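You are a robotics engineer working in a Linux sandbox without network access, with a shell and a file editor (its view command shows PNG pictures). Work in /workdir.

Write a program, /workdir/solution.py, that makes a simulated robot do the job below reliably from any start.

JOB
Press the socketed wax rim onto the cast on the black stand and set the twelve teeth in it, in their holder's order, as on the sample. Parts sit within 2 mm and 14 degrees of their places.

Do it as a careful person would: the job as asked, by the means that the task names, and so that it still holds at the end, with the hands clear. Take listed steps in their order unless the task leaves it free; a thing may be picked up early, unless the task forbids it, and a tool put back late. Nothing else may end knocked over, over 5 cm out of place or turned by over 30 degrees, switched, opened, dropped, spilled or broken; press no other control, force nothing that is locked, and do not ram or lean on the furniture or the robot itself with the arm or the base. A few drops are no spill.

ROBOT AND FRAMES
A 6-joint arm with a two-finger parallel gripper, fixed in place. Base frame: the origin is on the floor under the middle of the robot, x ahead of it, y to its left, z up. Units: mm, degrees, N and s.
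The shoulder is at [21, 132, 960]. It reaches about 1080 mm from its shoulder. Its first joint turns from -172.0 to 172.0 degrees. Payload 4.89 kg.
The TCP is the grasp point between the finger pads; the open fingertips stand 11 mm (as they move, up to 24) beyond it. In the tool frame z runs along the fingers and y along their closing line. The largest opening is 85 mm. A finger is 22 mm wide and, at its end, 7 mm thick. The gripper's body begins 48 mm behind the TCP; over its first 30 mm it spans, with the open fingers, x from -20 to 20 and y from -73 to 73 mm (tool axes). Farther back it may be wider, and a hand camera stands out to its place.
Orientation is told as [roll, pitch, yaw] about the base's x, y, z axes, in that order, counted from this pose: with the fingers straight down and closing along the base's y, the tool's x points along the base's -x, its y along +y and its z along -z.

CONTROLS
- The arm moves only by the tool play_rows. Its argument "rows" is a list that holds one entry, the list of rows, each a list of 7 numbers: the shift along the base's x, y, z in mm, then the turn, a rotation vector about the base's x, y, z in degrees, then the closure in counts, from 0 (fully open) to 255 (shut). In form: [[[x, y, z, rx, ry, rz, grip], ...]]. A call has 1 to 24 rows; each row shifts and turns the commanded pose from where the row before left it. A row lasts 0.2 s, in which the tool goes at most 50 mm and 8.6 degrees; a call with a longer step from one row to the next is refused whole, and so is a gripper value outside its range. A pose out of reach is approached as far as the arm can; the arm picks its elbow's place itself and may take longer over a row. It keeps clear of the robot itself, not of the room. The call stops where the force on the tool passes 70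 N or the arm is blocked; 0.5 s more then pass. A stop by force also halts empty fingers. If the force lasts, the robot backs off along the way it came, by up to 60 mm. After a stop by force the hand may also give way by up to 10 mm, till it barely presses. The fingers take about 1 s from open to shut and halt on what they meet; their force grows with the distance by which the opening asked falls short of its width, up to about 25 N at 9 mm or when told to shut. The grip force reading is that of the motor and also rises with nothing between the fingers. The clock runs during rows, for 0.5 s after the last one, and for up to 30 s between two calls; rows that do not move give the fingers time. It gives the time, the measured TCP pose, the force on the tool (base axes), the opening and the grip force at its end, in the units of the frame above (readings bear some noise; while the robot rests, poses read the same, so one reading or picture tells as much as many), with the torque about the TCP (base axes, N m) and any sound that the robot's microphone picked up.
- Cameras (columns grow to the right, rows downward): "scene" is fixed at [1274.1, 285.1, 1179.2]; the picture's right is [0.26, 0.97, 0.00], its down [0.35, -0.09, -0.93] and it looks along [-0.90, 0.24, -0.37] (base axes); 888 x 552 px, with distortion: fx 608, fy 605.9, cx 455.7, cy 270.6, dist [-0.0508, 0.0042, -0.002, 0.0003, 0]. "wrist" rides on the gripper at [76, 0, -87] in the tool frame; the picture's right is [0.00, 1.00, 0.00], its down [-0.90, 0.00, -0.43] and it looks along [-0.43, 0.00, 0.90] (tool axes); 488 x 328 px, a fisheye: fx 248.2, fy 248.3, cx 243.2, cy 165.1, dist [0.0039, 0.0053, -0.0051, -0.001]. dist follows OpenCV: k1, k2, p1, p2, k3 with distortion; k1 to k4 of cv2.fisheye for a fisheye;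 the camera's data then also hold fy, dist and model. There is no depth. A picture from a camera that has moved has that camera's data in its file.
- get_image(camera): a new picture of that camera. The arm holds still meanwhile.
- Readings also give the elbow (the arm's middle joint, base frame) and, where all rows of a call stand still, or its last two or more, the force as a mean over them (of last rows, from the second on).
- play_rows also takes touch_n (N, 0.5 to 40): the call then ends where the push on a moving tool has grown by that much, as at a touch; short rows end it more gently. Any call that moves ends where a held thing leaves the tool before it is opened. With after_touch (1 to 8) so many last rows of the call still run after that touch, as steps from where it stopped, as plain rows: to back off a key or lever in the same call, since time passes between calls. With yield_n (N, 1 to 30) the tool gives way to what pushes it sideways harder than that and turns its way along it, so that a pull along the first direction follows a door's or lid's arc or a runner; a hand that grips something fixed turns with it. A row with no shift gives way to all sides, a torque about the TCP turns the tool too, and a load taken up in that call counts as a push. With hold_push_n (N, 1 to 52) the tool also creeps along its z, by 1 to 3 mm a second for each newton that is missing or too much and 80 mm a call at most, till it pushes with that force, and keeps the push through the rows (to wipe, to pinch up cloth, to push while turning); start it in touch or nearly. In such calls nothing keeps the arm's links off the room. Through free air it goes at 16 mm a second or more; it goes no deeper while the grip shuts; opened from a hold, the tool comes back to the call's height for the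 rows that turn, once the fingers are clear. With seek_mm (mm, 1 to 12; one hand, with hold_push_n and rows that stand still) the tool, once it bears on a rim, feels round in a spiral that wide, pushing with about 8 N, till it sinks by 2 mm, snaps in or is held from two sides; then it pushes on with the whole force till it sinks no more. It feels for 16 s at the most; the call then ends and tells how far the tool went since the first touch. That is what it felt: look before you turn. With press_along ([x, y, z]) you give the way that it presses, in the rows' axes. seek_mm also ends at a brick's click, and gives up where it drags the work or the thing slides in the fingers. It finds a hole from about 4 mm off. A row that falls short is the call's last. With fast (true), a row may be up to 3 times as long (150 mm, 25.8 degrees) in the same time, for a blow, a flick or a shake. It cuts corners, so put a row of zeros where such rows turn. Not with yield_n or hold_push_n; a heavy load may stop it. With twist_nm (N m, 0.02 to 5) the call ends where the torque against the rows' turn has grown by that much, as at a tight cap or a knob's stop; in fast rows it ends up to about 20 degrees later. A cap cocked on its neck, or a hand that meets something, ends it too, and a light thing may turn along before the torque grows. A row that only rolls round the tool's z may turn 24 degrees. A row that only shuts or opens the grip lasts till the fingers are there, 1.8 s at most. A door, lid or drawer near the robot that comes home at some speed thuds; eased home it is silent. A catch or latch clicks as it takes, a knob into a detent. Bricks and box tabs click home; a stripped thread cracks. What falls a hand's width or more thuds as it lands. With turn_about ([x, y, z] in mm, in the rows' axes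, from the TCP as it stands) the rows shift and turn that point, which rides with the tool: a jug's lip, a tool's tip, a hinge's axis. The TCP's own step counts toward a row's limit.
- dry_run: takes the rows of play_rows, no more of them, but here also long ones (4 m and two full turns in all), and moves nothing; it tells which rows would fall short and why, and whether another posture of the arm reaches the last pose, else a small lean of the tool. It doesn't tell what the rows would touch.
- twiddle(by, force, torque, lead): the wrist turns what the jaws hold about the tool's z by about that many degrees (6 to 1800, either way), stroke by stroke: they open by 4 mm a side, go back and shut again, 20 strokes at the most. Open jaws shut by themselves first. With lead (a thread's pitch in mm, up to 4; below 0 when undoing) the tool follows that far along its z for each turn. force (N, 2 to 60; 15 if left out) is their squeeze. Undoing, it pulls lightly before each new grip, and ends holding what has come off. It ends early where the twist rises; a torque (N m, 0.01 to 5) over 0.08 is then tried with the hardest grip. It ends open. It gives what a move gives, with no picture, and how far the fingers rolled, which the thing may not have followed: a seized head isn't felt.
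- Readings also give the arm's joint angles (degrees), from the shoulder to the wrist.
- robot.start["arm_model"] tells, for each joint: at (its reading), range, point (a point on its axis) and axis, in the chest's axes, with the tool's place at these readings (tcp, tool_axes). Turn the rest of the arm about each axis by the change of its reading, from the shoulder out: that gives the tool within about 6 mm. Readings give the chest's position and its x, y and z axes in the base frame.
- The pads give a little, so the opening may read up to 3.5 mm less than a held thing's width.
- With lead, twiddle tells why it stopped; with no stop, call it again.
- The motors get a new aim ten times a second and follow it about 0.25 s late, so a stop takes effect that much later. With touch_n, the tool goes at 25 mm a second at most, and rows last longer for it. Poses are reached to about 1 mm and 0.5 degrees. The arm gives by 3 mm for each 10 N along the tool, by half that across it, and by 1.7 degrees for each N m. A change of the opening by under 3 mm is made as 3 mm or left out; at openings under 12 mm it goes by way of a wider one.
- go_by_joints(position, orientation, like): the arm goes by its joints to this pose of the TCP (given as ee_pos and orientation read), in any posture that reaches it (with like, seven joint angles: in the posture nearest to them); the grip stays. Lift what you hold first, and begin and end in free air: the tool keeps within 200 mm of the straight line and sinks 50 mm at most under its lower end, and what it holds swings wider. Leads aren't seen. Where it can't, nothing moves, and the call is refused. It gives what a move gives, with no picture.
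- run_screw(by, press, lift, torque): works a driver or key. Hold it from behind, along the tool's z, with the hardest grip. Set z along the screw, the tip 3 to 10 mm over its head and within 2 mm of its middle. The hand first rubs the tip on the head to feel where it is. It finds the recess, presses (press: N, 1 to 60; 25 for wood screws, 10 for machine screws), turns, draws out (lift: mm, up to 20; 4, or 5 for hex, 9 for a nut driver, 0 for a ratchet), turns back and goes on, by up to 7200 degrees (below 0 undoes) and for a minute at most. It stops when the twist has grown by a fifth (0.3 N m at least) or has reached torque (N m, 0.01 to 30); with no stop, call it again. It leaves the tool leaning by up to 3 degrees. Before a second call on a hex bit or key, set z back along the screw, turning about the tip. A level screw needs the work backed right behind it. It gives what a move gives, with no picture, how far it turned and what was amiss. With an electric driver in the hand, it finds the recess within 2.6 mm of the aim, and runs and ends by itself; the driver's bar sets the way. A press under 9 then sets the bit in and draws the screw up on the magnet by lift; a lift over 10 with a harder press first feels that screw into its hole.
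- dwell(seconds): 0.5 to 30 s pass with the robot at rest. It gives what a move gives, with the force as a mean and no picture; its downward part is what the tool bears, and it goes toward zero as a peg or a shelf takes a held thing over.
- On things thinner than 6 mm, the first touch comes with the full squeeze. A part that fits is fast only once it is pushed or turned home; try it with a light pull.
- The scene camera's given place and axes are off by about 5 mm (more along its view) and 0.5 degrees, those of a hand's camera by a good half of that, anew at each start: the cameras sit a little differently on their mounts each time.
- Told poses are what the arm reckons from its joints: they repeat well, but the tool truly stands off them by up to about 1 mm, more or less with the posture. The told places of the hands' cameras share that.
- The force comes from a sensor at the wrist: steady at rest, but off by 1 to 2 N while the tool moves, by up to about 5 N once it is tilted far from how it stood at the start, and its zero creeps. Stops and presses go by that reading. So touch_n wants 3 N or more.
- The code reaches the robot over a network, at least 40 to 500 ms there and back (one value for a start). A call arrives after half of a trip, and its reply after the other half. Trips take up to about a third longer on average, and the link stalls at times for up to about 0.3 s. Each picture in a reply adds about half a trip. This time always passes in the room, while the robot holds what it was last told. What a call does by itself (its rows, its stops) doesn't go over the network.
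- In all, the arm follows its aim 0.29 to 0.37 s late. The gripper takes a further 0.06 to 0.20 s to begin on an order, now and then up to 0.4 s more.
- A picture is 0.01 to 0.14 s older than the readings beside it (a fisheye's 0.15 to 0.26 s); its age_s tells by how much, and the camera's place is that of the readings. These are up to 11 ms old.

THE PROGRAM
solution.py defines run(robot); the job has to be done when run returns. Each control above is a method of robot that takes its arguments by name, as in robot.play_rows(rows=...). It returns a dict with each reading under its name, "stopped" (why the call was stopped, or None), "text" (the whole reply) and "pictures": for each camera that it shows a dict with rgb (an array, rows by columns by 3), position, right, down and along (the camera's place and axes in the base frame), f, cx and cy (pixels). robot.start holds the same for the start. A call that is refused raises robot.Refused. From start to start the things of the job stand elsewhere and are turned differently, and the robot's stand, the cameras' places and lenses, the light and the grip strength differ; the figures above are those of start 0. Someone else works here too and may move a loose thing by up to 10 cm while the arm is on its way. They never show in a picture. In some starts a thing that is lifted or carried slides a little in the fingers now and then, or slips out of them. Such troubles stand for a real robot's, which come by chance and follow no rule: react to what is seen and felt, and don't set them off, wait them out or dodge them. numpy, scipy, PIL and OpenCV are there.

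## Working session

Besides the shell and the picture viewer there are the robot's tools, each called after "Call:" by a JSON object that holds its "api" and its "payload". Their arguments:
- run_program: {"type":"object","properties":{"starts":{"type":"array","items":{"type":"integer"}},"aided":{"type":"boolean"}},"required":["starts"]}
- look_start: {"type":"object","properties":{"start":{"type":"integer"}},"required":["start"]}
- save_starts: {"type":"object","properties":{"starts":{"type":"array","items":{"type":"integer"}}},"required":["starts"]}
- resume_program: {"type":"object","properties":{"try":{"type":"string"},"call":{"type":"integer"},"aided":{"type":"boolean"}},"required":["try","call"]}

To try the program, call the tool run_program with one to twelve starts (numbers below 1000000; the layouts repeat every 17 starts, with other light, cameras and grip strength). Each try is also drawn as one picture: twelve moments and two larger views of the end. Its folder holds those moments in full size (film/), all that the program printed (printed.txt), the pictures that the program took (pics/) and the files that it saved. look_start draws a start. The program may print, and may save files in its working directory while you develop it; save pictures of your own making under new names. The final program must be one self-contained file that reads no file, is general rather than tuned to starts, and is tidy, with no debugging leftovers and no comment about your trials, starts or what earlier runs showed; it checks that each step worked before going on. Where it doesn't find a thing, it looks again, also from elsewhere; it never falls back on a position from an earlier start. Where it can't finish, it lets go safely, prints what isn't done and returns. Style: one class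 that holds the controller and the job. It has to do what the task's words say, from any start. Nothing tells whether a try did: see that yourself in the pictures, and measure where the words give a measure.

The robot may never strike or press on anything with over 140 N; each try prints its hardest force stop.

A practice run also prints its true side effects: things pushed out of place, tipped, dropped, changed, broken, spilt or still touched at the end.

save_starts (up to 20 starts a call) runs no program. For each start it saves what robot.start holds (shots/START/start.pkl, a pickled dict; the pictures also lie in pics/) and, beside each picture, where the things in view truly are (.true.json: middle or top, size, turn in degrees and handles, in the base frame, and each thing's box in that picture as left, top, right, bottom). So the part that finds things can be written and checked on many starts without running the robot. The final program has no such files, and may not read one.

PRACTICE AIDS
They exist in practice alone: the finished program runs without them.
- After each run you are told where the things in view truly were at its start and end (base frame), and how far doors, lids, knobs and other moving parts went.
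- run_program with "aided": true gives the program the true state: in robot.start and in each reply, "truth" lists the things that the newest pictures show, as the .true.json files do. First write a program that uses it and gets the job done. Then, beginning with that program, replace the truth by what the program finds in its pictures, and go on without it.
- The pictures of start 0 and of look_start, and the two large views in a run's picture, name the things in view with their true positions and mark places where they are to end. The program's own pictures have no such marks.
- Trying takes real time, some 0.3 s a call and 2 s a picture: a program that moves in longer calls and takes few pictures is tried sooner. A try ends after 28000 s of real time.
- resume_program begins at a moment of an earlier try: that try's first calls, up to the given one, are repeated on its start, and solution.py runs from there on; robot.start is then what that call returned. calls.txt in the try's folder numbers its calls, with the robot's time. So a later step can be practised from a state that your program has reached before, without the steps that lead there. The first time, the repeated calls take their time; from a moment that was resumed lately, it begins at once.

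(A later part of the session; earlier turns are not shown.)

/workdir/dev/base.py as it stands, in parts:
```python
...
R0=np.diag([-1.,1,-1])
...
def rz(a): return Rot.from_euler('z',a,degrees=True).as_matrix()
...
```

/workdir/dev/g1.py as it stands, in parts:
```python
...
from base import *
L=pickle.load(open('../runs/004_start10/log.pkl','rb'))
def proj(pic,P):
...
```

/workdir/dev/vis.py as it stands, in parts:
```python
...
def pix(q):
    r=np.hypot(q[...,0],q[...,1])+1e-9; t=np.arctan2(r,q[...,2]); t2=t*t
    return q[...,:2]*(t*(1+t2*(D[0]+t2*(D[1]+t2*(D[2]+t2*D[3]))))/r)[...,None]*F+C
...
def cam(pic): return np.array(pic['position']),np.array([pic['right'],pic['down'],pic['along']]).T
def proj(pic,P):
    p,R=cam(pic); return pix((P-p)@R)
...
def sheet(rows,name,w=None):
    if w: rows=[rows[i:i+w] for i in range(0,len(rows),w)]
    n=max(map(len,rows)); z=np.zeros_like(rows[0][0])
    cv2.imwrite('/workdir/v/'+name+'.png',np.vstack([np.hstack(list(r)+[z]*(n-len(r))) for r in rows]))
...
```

View /workdir/v/a.png

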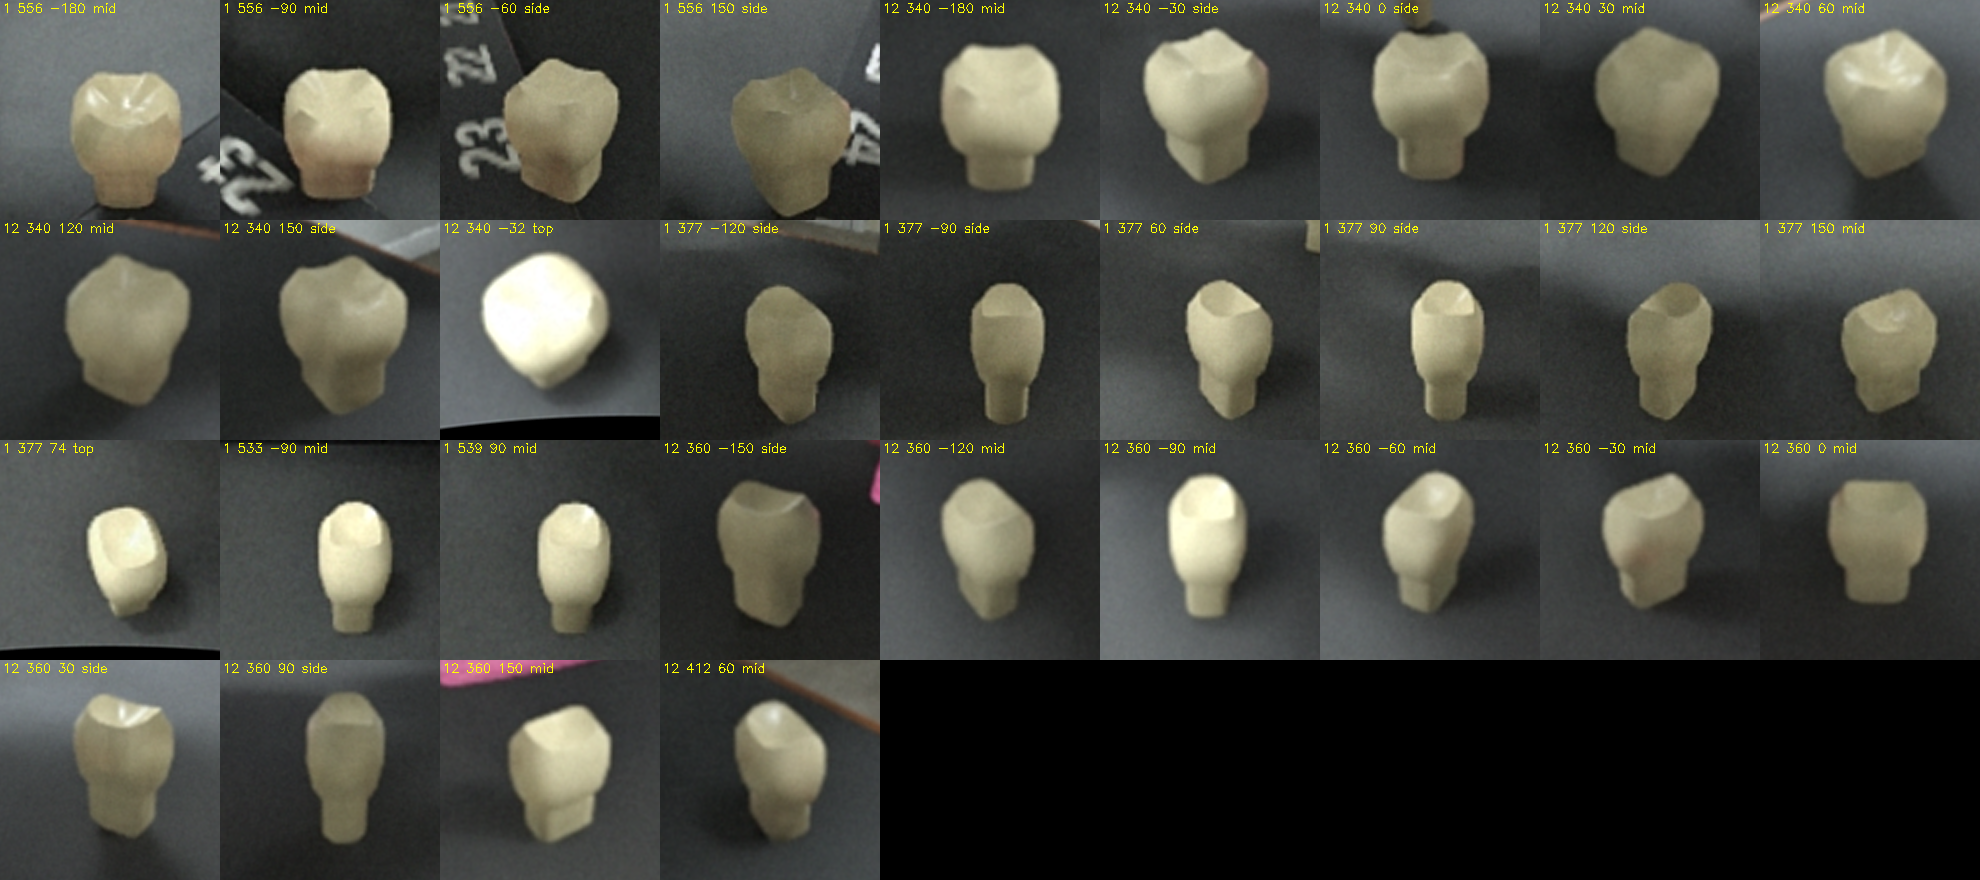

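View /workdir/v/b.png

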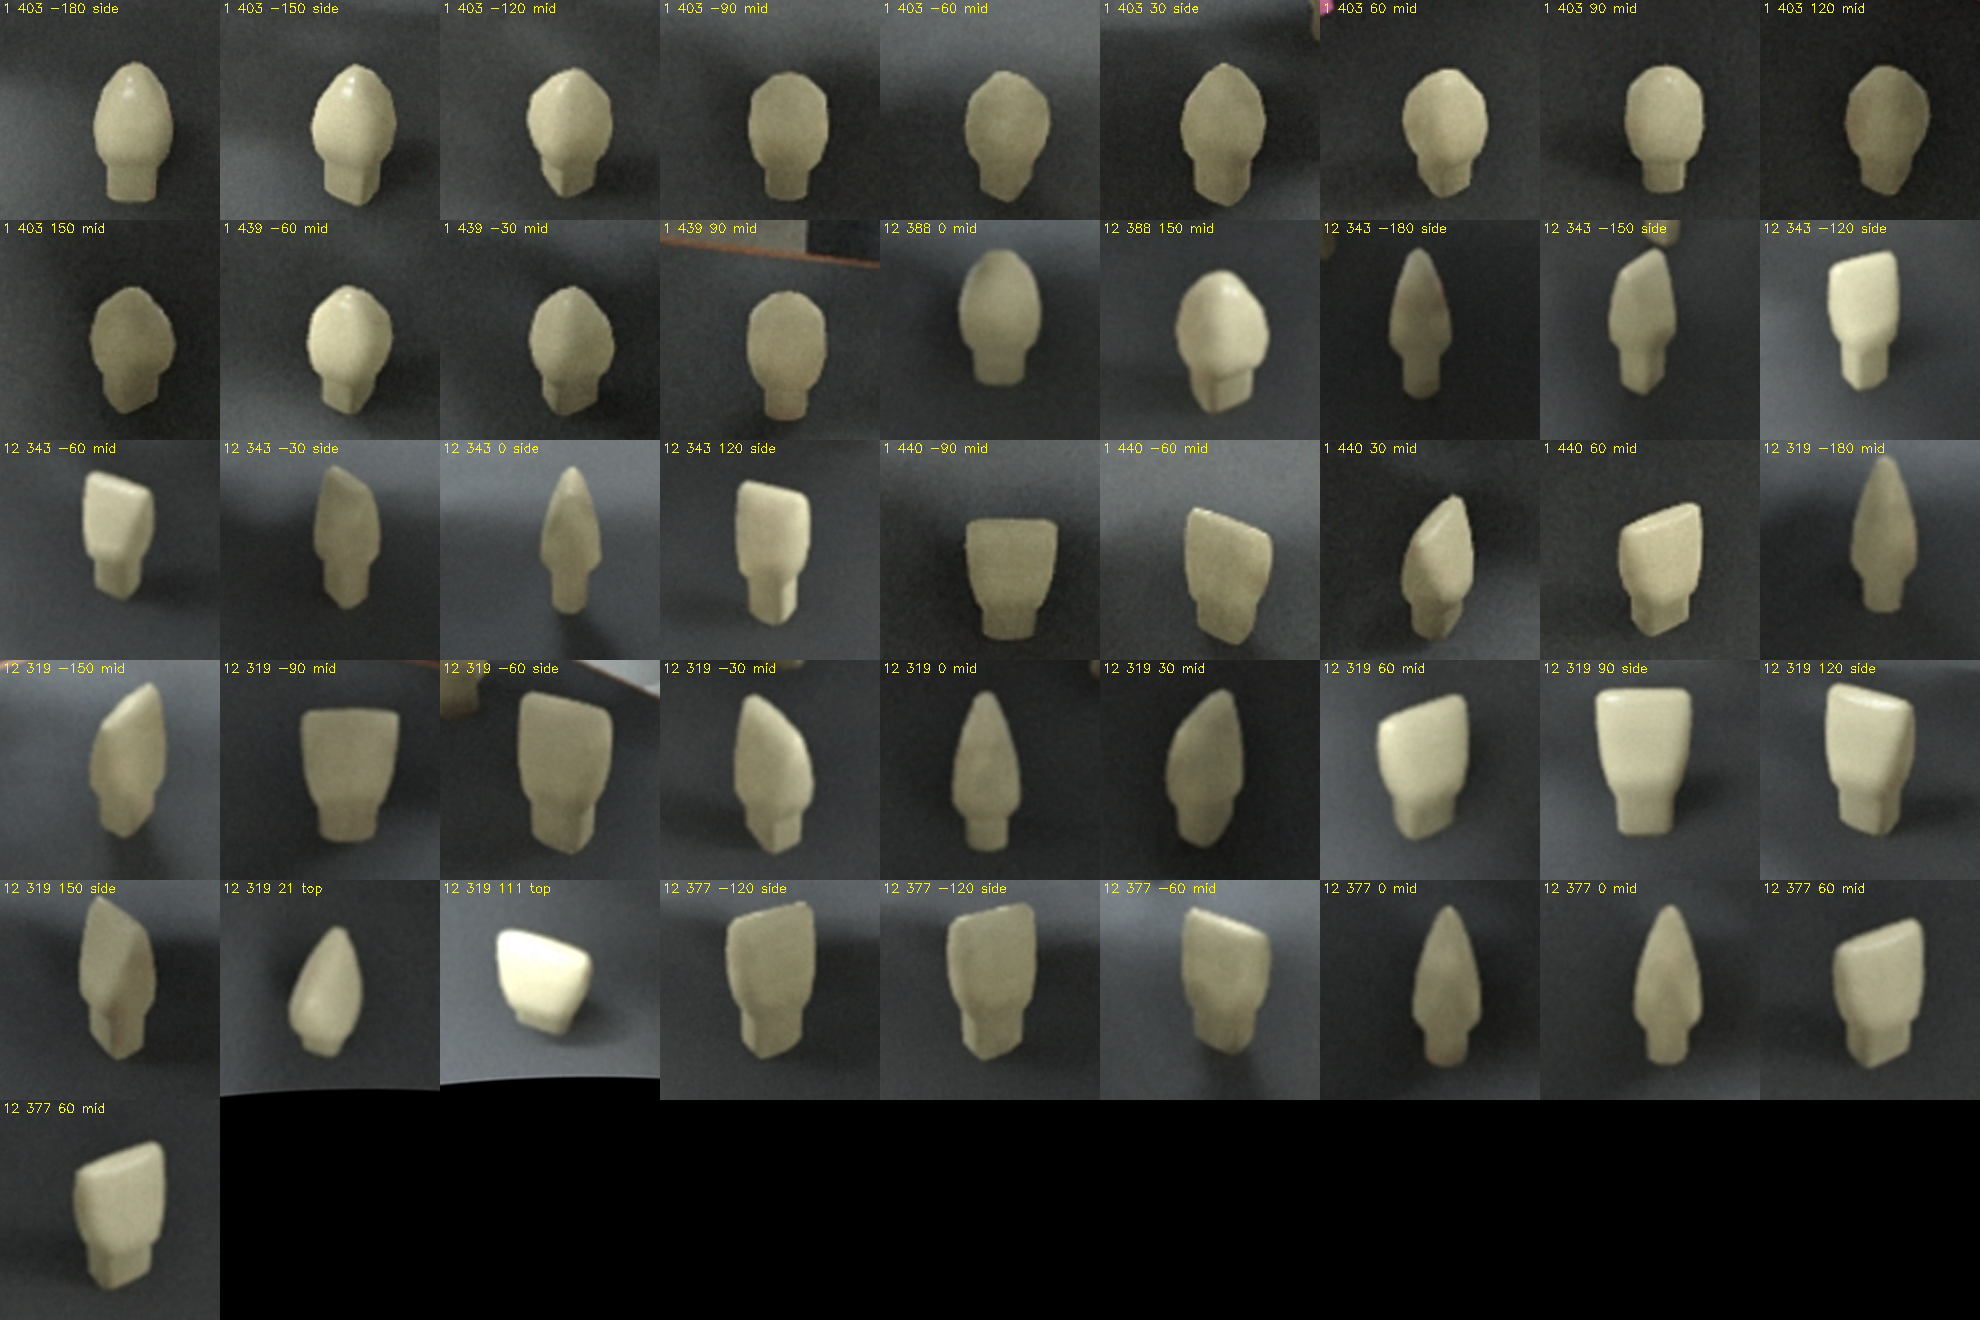

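```bash
cd /workdir/dev; cat > g3.py <<'EOF'
from vis import *
L=pickle.load(open('../runs/004_start10/log.pkl','rb'))
def rect(pic,c,yaw,half,S):
    g=np.arange(-half,half,1/S); u,v=np.meshgrid(g,-g)
    m=proj(pic,c+np.stack([u,v,0*u],-1)@rz(yaw).T).astype(np.float32)
    im=cv2.remap(pic['rgb'][:,:,::-1].copy(),m,None,cv2.INTER_CUBIC)
    return im
def grid(im,half,S):
    for a in range(-half,half,10):
        im[::4,(a+half)*S]=(0,255,255);im[(a+half)*S,::4]=(0,255,255)
        cv2.putText(im,str(a),((a+half)*S,12),0,.4,(255,255,255));cv2.putText(im,str(-a),(0,(a+half)*S),0,.4,(255,255,255))
    return im
r=[d for d in L if d['tag']=='rim'][::2]; c=[d for d in L if d['tag']=='cast'][::2]
a=rect(r[5]['pic'],np.array([426,694,796.]),-57,50,10)
b=np.mean([rect(d['pic'],np.array([562,481,830.]),-40,50,10) for d in c[:1]],0).astype(np.uint8)
sheet([[grid(a,50,10),grid(b,50,10)]],'a')
sheet([rect(d['pic'],np.array([426,694,796.]),-57,50,4) for d in r]+[rect(d['pic'],np.array([562,481,830.]),-40,50,4) for d in c],'b',4)
EOF
python3 g3.py
```

```text
(no output)
```

View /workdir/v/a.png

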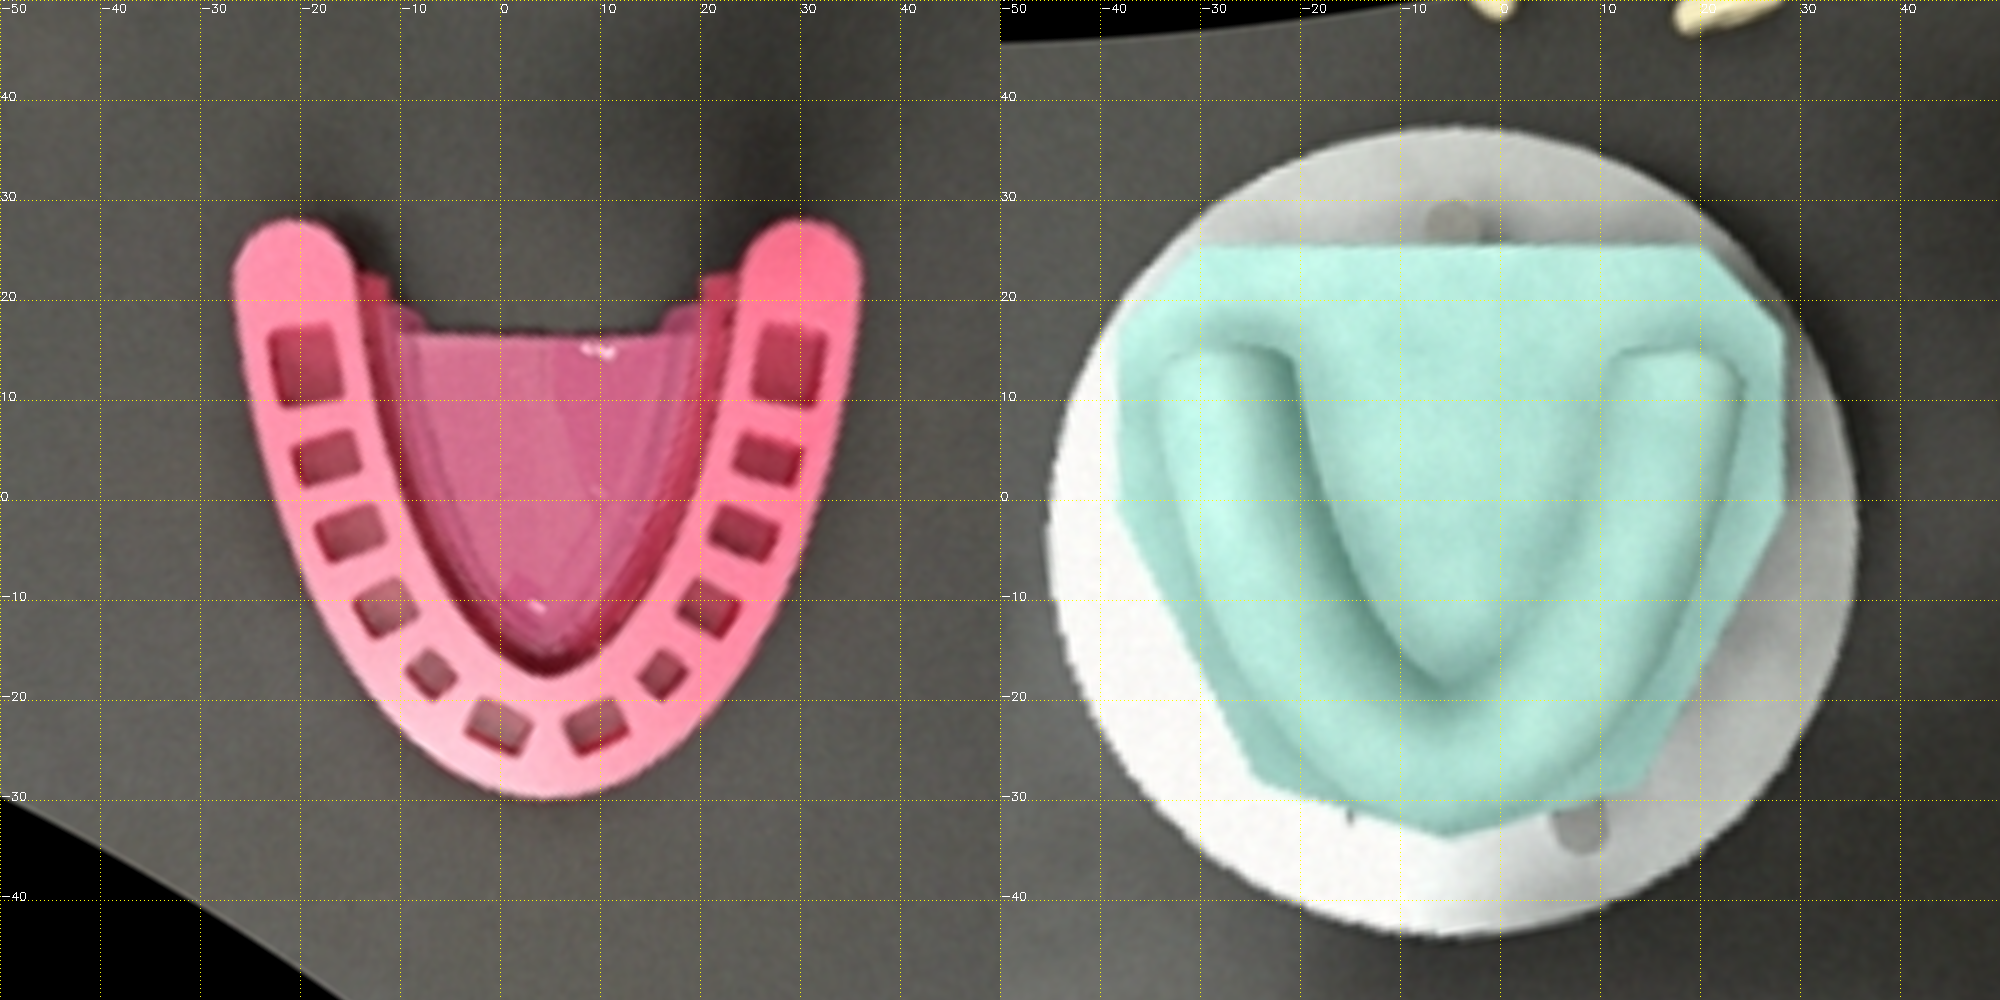

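View /workdir/v/b.png

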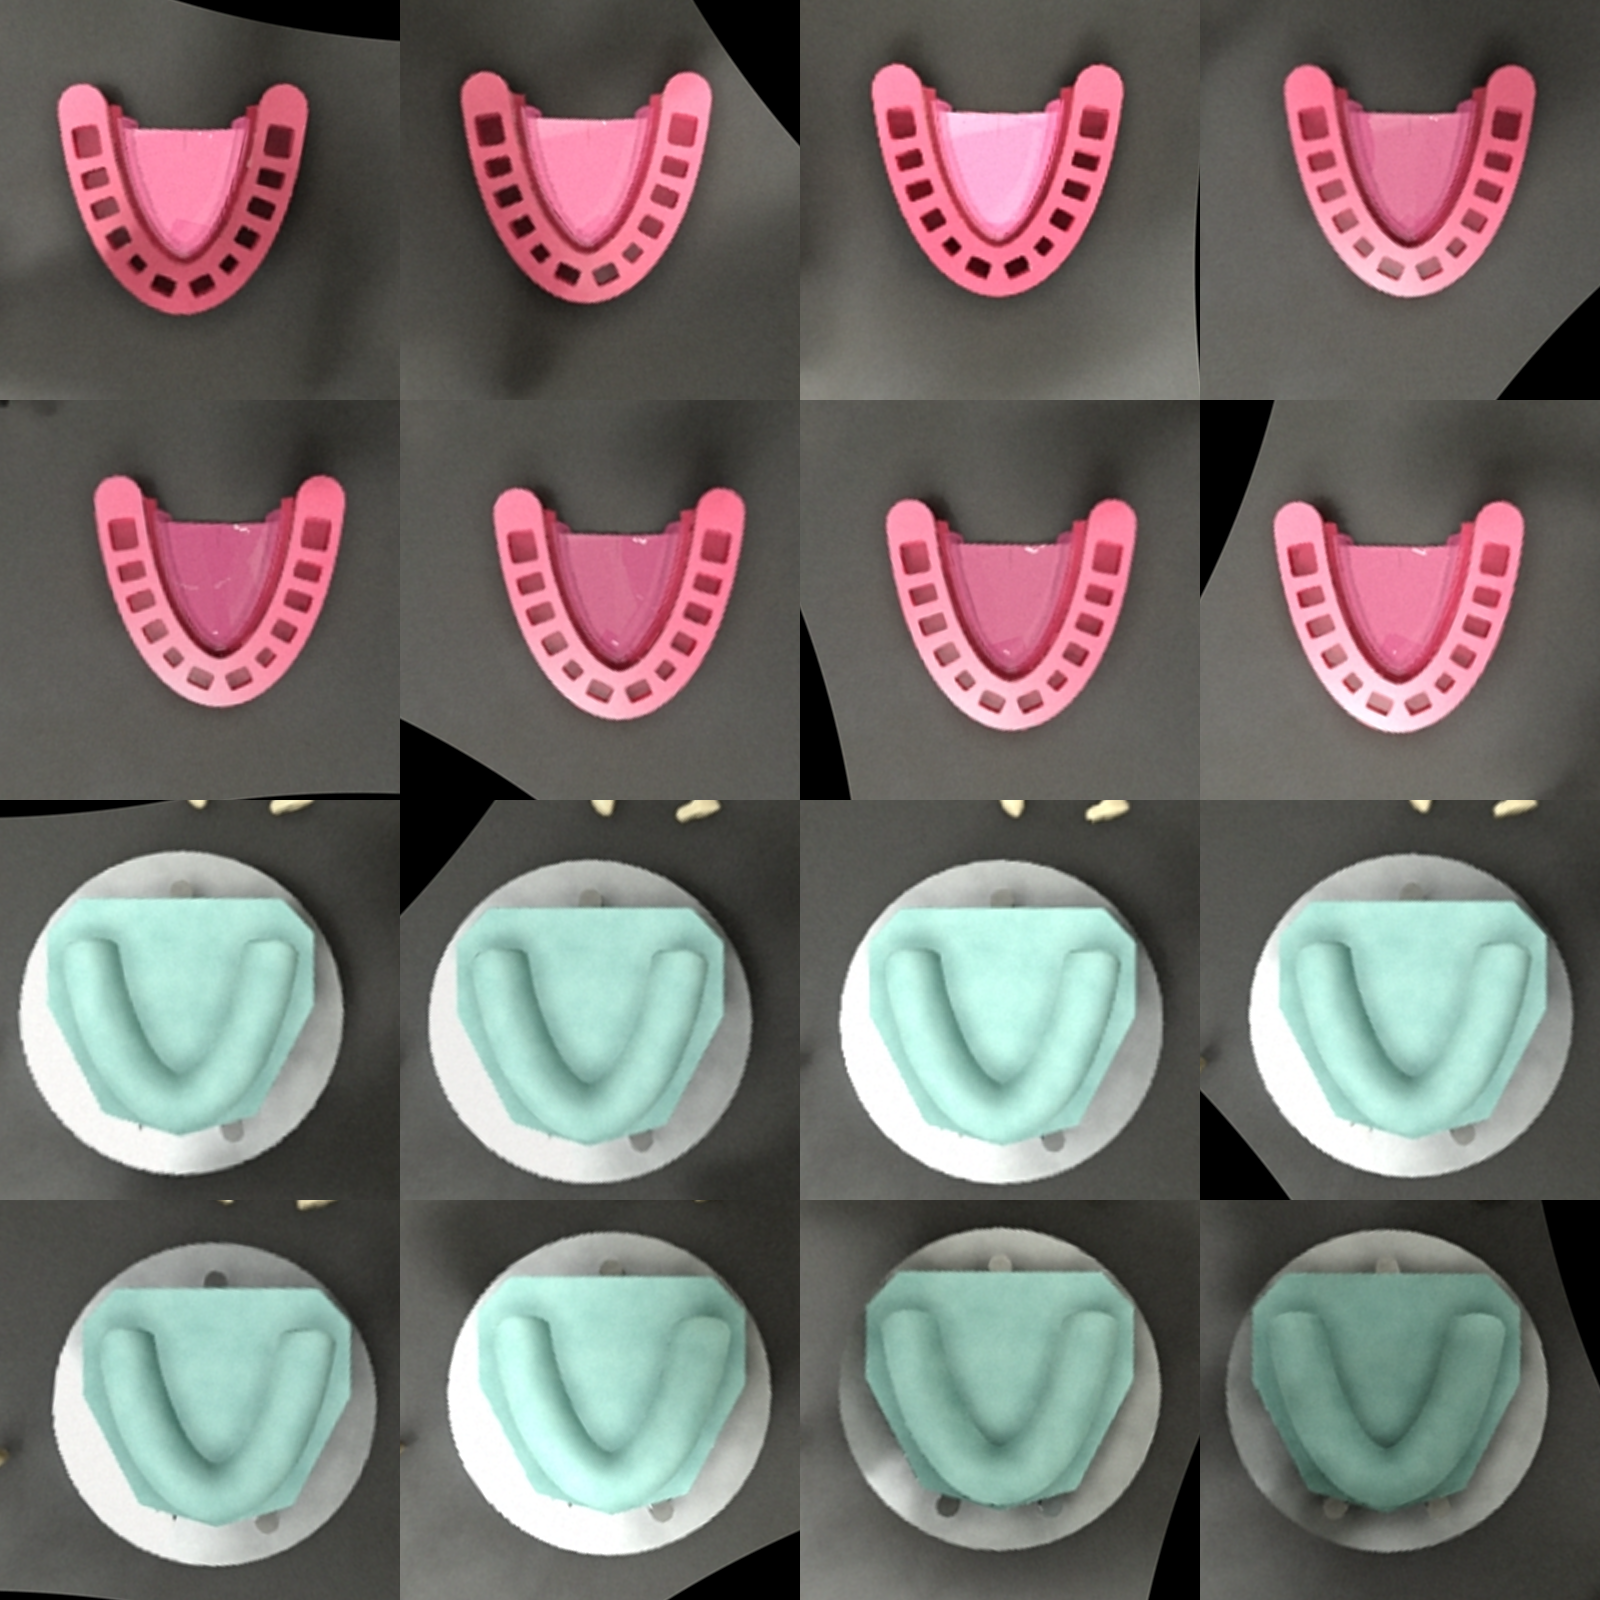

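```bash
cd /workdir/dev; cat >> vis.py <<'EOF'
A0=np.radians(25.5)
MR=np.array([[0,1,0],[-np.cos(A0),0,-np.sin(A0)],[-np.sin(A0),0,np.cos(A0)]]).T
def camR(pic):
    p,R=cam(pic); u,_,v=np.linalg.svd(R); return p,u@v
def rv(v): return Rot.from_rotvec(np.radians(v)).as_matrix()
def search(img,u,n,rad,pol=1):
    s=np.arange(-rad-1,rad+1.01,.25)
    m=(u[:,None]+n[:,None]*s[None,:,None]).astype(np.float32)
    pr=cv2.remap(img,m,None,cv2.INTER_CUBIC,borderMode=cv2.BORDER_REPLICATE)
    g=pr[:,6:]-pr[:,:-6]; s=s[3:-3]
    g=np.linalg.norm(g,axis=2) if g.ndim==3 else g*pol
    k=np.argmax(g[:,1:-1],1)+1; i=np.arange(len(u))
    a,b,c=g[i,k-1],g[i,k],g[i,k+1]
    ok=(b>=a)&(b>=c)&(b>0)&(u[:,0]>5)&(u[:,0]<482)&(u[:,1]>5)&(u[:,1]<322)
    off=s[k]+.25*np.clip(.5*(a-c)/np.minimum(a-2*b+c,-1e-6),-1,1)
    return u+n*off[:,None],b*ok
EOF
cat > ba1.py <<'EOF'
from vis import *
from scipy.optimize import least_squares
import sys
L=pickle.load(open('../runs/004_start10/log.pkl','rb'))
V=[d for d in L if d['tag']=='rim']
S0=np.array([[24.2,14.5,82,8.2,6.6],[22.1,4.9,75,4.9,6.2],[19.8,-2.3,69,4.9,6.2],[16.3,-9.9,60,4.8,5.2],[11.5,-16.5,48,4.4,3.5],[4.9,-21.7,25,5.8,4]])
def model(S):
    P=[];N=[]
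    for sg in (1,-1):
        for x,y,a,l,w in S:
            t=np.array([np.cos(np.radians(a)),np.sin(np.radians(a)),0]);n=np.array([-t[1],t[0],0]);c=np.array([x,y,0]);m=np.array([sg,1,1])
            for f in (-.25,0,.25):
                for e in (1,-1):
                    P+=[(c+e*t*l/2+f*w*n)*m,(c+e*n*w/2+f*l*t)*m];N+=[e*t*m,e*n*m]
    return np.array(P),np.array(N)
def pr(d,he,X,dv=np.zeros(3)):
    p,R=camR(d['pic']); return pix((X-p-dv-R@he[:3])@R@rv(he[3:6]))
def world(o,P): return P@(rz(o[3])@rv([o[4],o[5],0])).T+o[:3]
o=np.array([426,694,796,-57,0,0.]);he=np.zeros(6);S=S0.copy()
for d in V: d['g']=np.log(d['pic']['rgb'].astype(np.float32).mean(2)+10)
def meas(rad,dv,coarse=False):
    P,N=model(S);M=[]
    T=np.cross(N,[0,0,1])
    for d,e in zip(V,dv):
        u=pr(d,he,world(o,P),e);t=pr(d,he,world(o,P+.1*T),e)-u;n0=pr(d,he,world(o,P+.1*N),e)-u
        n=np.c_[-t[:,1],t[:,0]];n/=np.linalg.norm(n,axis=1)[:,None];n*=np.sign((n*n0).sum(1))[:,None]
        if coarse:
            sh=np.stack(np.meshgrid(np.arange(-18,19),np.arange(-18,19)),-1).reshape(-1,1,2)
            f=lambda k:cv2.remap(d['g'],(u+sh+k*n).astype(np.float32),None,1)
            u=u+sh[np.argmax(np.clip(f(1.5)-f(-1.5),-.2,.2).sum(1))]
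        q,w=search(d['g'],u,n,rad);M.append((q,n,np.clip(w/.15,0,1)*(w>.04)))
    return M
dv=np.zeros((len(V),3))
for it,(rad,free) in enumerate([(2,0),(2,0),(1.5,0),(1.5,1),(1.5,1)]):
    M=meas(rad,dv,it==0)
    def res(x):
        P,_=model(x[12:42].reshape(6,5));X=world(x[:6],P);e=x[42:].reshape(-1,3)
        return np.concatenate([((pr(d,x[6:12],X,e[i])-q)*n).sum(1)*w for i,(d,(q,n,w)) in enumerate(zip(V,M))]+[e.ravel()*(1 if free else 1000)])
    r=least_squares(res,np.r_[o,he,S.ravel(),dv.ravel()],loss='soft_l1',f_scale=.4,max_nfev=12);x=r.x
    o,he,S,dv=x[:6],x[6:12],x[12:42].reshape(6,5),x[42:].reshape(-1,3)
    print(np.sqrt(np.mean(r.fun**2)).round(3),o.round(2),he.round(2))
print(S.round(2))
for d,e in zip(V,dv): 
    R=Rot.from_euler('xyz',d['read']['orientation'],degrees=True).as_matrix()@R0
    print(e.round(2),d['read']['joint angles'],(d['pic']['position']-R@[76.3,0,-87]-d['read']['ee_pos']).round(1))
P,_=model(S);ims=[]
for d,e in zip(V,dv):
    im=cv2.resize(d['pic']['rgb'][:,:,::-1],None,fx=3,fy=3,interpolation=cv2.INTER_CUBIC)
    for u in pr(d,he,world(o,P),e): cv2.circle(im,tuple(np.round(u*3+1).astype(int)),1,(0,255,0),-1)
    ims.append(im[130:680,400:1060])
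sheet(ims[:9],'a',3)
EOF
time python3 ba1.py
```

```text
0.784 [ 4.2647e+02  6.9407e+02  7.9642e+02 -5.6630e+01 -9.0000e-02  1.0000e-02] [ 1.78 -0.36 -0.29  0.42  1.62 -0.13]
0.426 [ 4.3309e+02  6.9825e+02  7.9569e+02 -5.6970e+01 -0.0000e+00 -1.0000e-02] [ 3.99 -1.73  2.67  0.11  0.26 -0.05]
0.413 [ 4.4170e+02  7.0386e+02  7.9551e+02 -5.6890e+01 -1.0000e-02  0.0000e+00] [ 4.16 -2.01  3.31  0.06  0.17 -0.1 ]
0.313 [ 4.1832e+02  6.8864e+02  7.9557e+02 -5.6870e+01 -1.0000e-02  1.0000e-02] [ 4.16 -1.92  3.03  0.06  0.18 -0.1 ]
0.322 [ 3.2062e+02  6.2486e+02  7.9560e+02 -5.6860e+01 -1.0000e-02  1.0000e-02] [ 4.14 -1.91  3.03  0.07  0.19 -0.11]
[[ 23.45 140.49  79.93   7.61   6.49]
 [ 21.41 131.41  74.27   4.2    6.28]
 [ 19.06 124.19  69.05   4.21   6.27]
 [ 15.68 116.92  60.89   4.42   5.27]
 [ 11.22 110.46  48.17   4.04   3.44]
 [  4.68 105.35  24.59   5.67   4.09]]
[-0.03  0.01  0.39] [56.8, 42.4, 0.0, 84.4, 134.6, 95.8, -143.8] [-0.8 -0.  -1.3]
[ 0.04  0.05 -0.22] [48.3, 67.9, 0.0, 29.9, 61.2, 72.4, -157.7] [-1.1 -0.4 -1. ]
[ 0.18  0.04 -0.21] [59.7, 49.0, 0.0, 70.0, 120.9, 99.6, -100.8] [-0.8 -0.1 -1. ]
[-0.08  0.18 -0.18] [44.5, 54.5, 0.0, 60.6, 95.4, 54.4, -121.9] [-1.2 -0.4 -0.9]
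[0.12 0.08 0.26] [58.9, 57.8, 0.0, 51.0, 104.1, 98.8, -60.8] [-0.9 -0.2 -1. ]
[-0.22 -0.03  0.16] [43.9, 48.7, 0.0, 81.6, 141.7, 51.6, -72.1] [-0.7 -0.1 -1.1]
[ 0.01 -0.11 -0.34] [55.4, 65.2, 0.0, 35.2, 91.2, 94.1, -24.7] [-0.7 -0.1 -1. ]
[ 0.02 -0.16  0.16] [47.8, 48.5, 0.0, 89.8, 173.7, 70.2, -25.8] [-0.8  0.4 -1.5]
[-0.03  0.12 -0.11] [50.8, 64.4, 0.0, 36.6, 91.4, 87.9, 10.5] [-0.8 -0.3 -1.2]
[-0.24  0.09  0.13] [54.4, 49.7, 0.0, 88.2, 176.9, 99.2, 11.0] [-0.6  0.  -1.1]
[ 0.05 -0.1  -0.36] [46.8, 56.6, 0.0, 52.7, 102.3, 82.9, 46.1] [-0.7  0.1 -0.8]
[-0.03 -0.06 -0.01] [59.6, 51.6, 0.0, 79.0, 153.8, 123.4, 52.2] [-0.8 -0.3 -1. ]
[0.15 0.03 0.2 ] [44.7, 47.7, 0.0, 71.7, 118.4, 80.3, 84.7] [-1.1  0.1 -1.2]
[-0.02 -0.   -0.  ] [60.6, 56.2, 0.0, 60.2, 107.7, 129.0, 103.8] [-0.7 -0.3 -1.4]
[ 0.02 -0.01  0.13] [46.0, 41.3, 0.0, 85.8, 132.8, 81.9, 126.1] [-0.6 -0.1 -1.2]
[ 0.04 -0.14 -0.04] [58.0, 67.8, 0.0, 31.1, 66.9, 115.7, 145.3] [-0.6 -0.3 -1. ]
real	0m7.326s
user	0m11.127s
sys	0m0.219s
```

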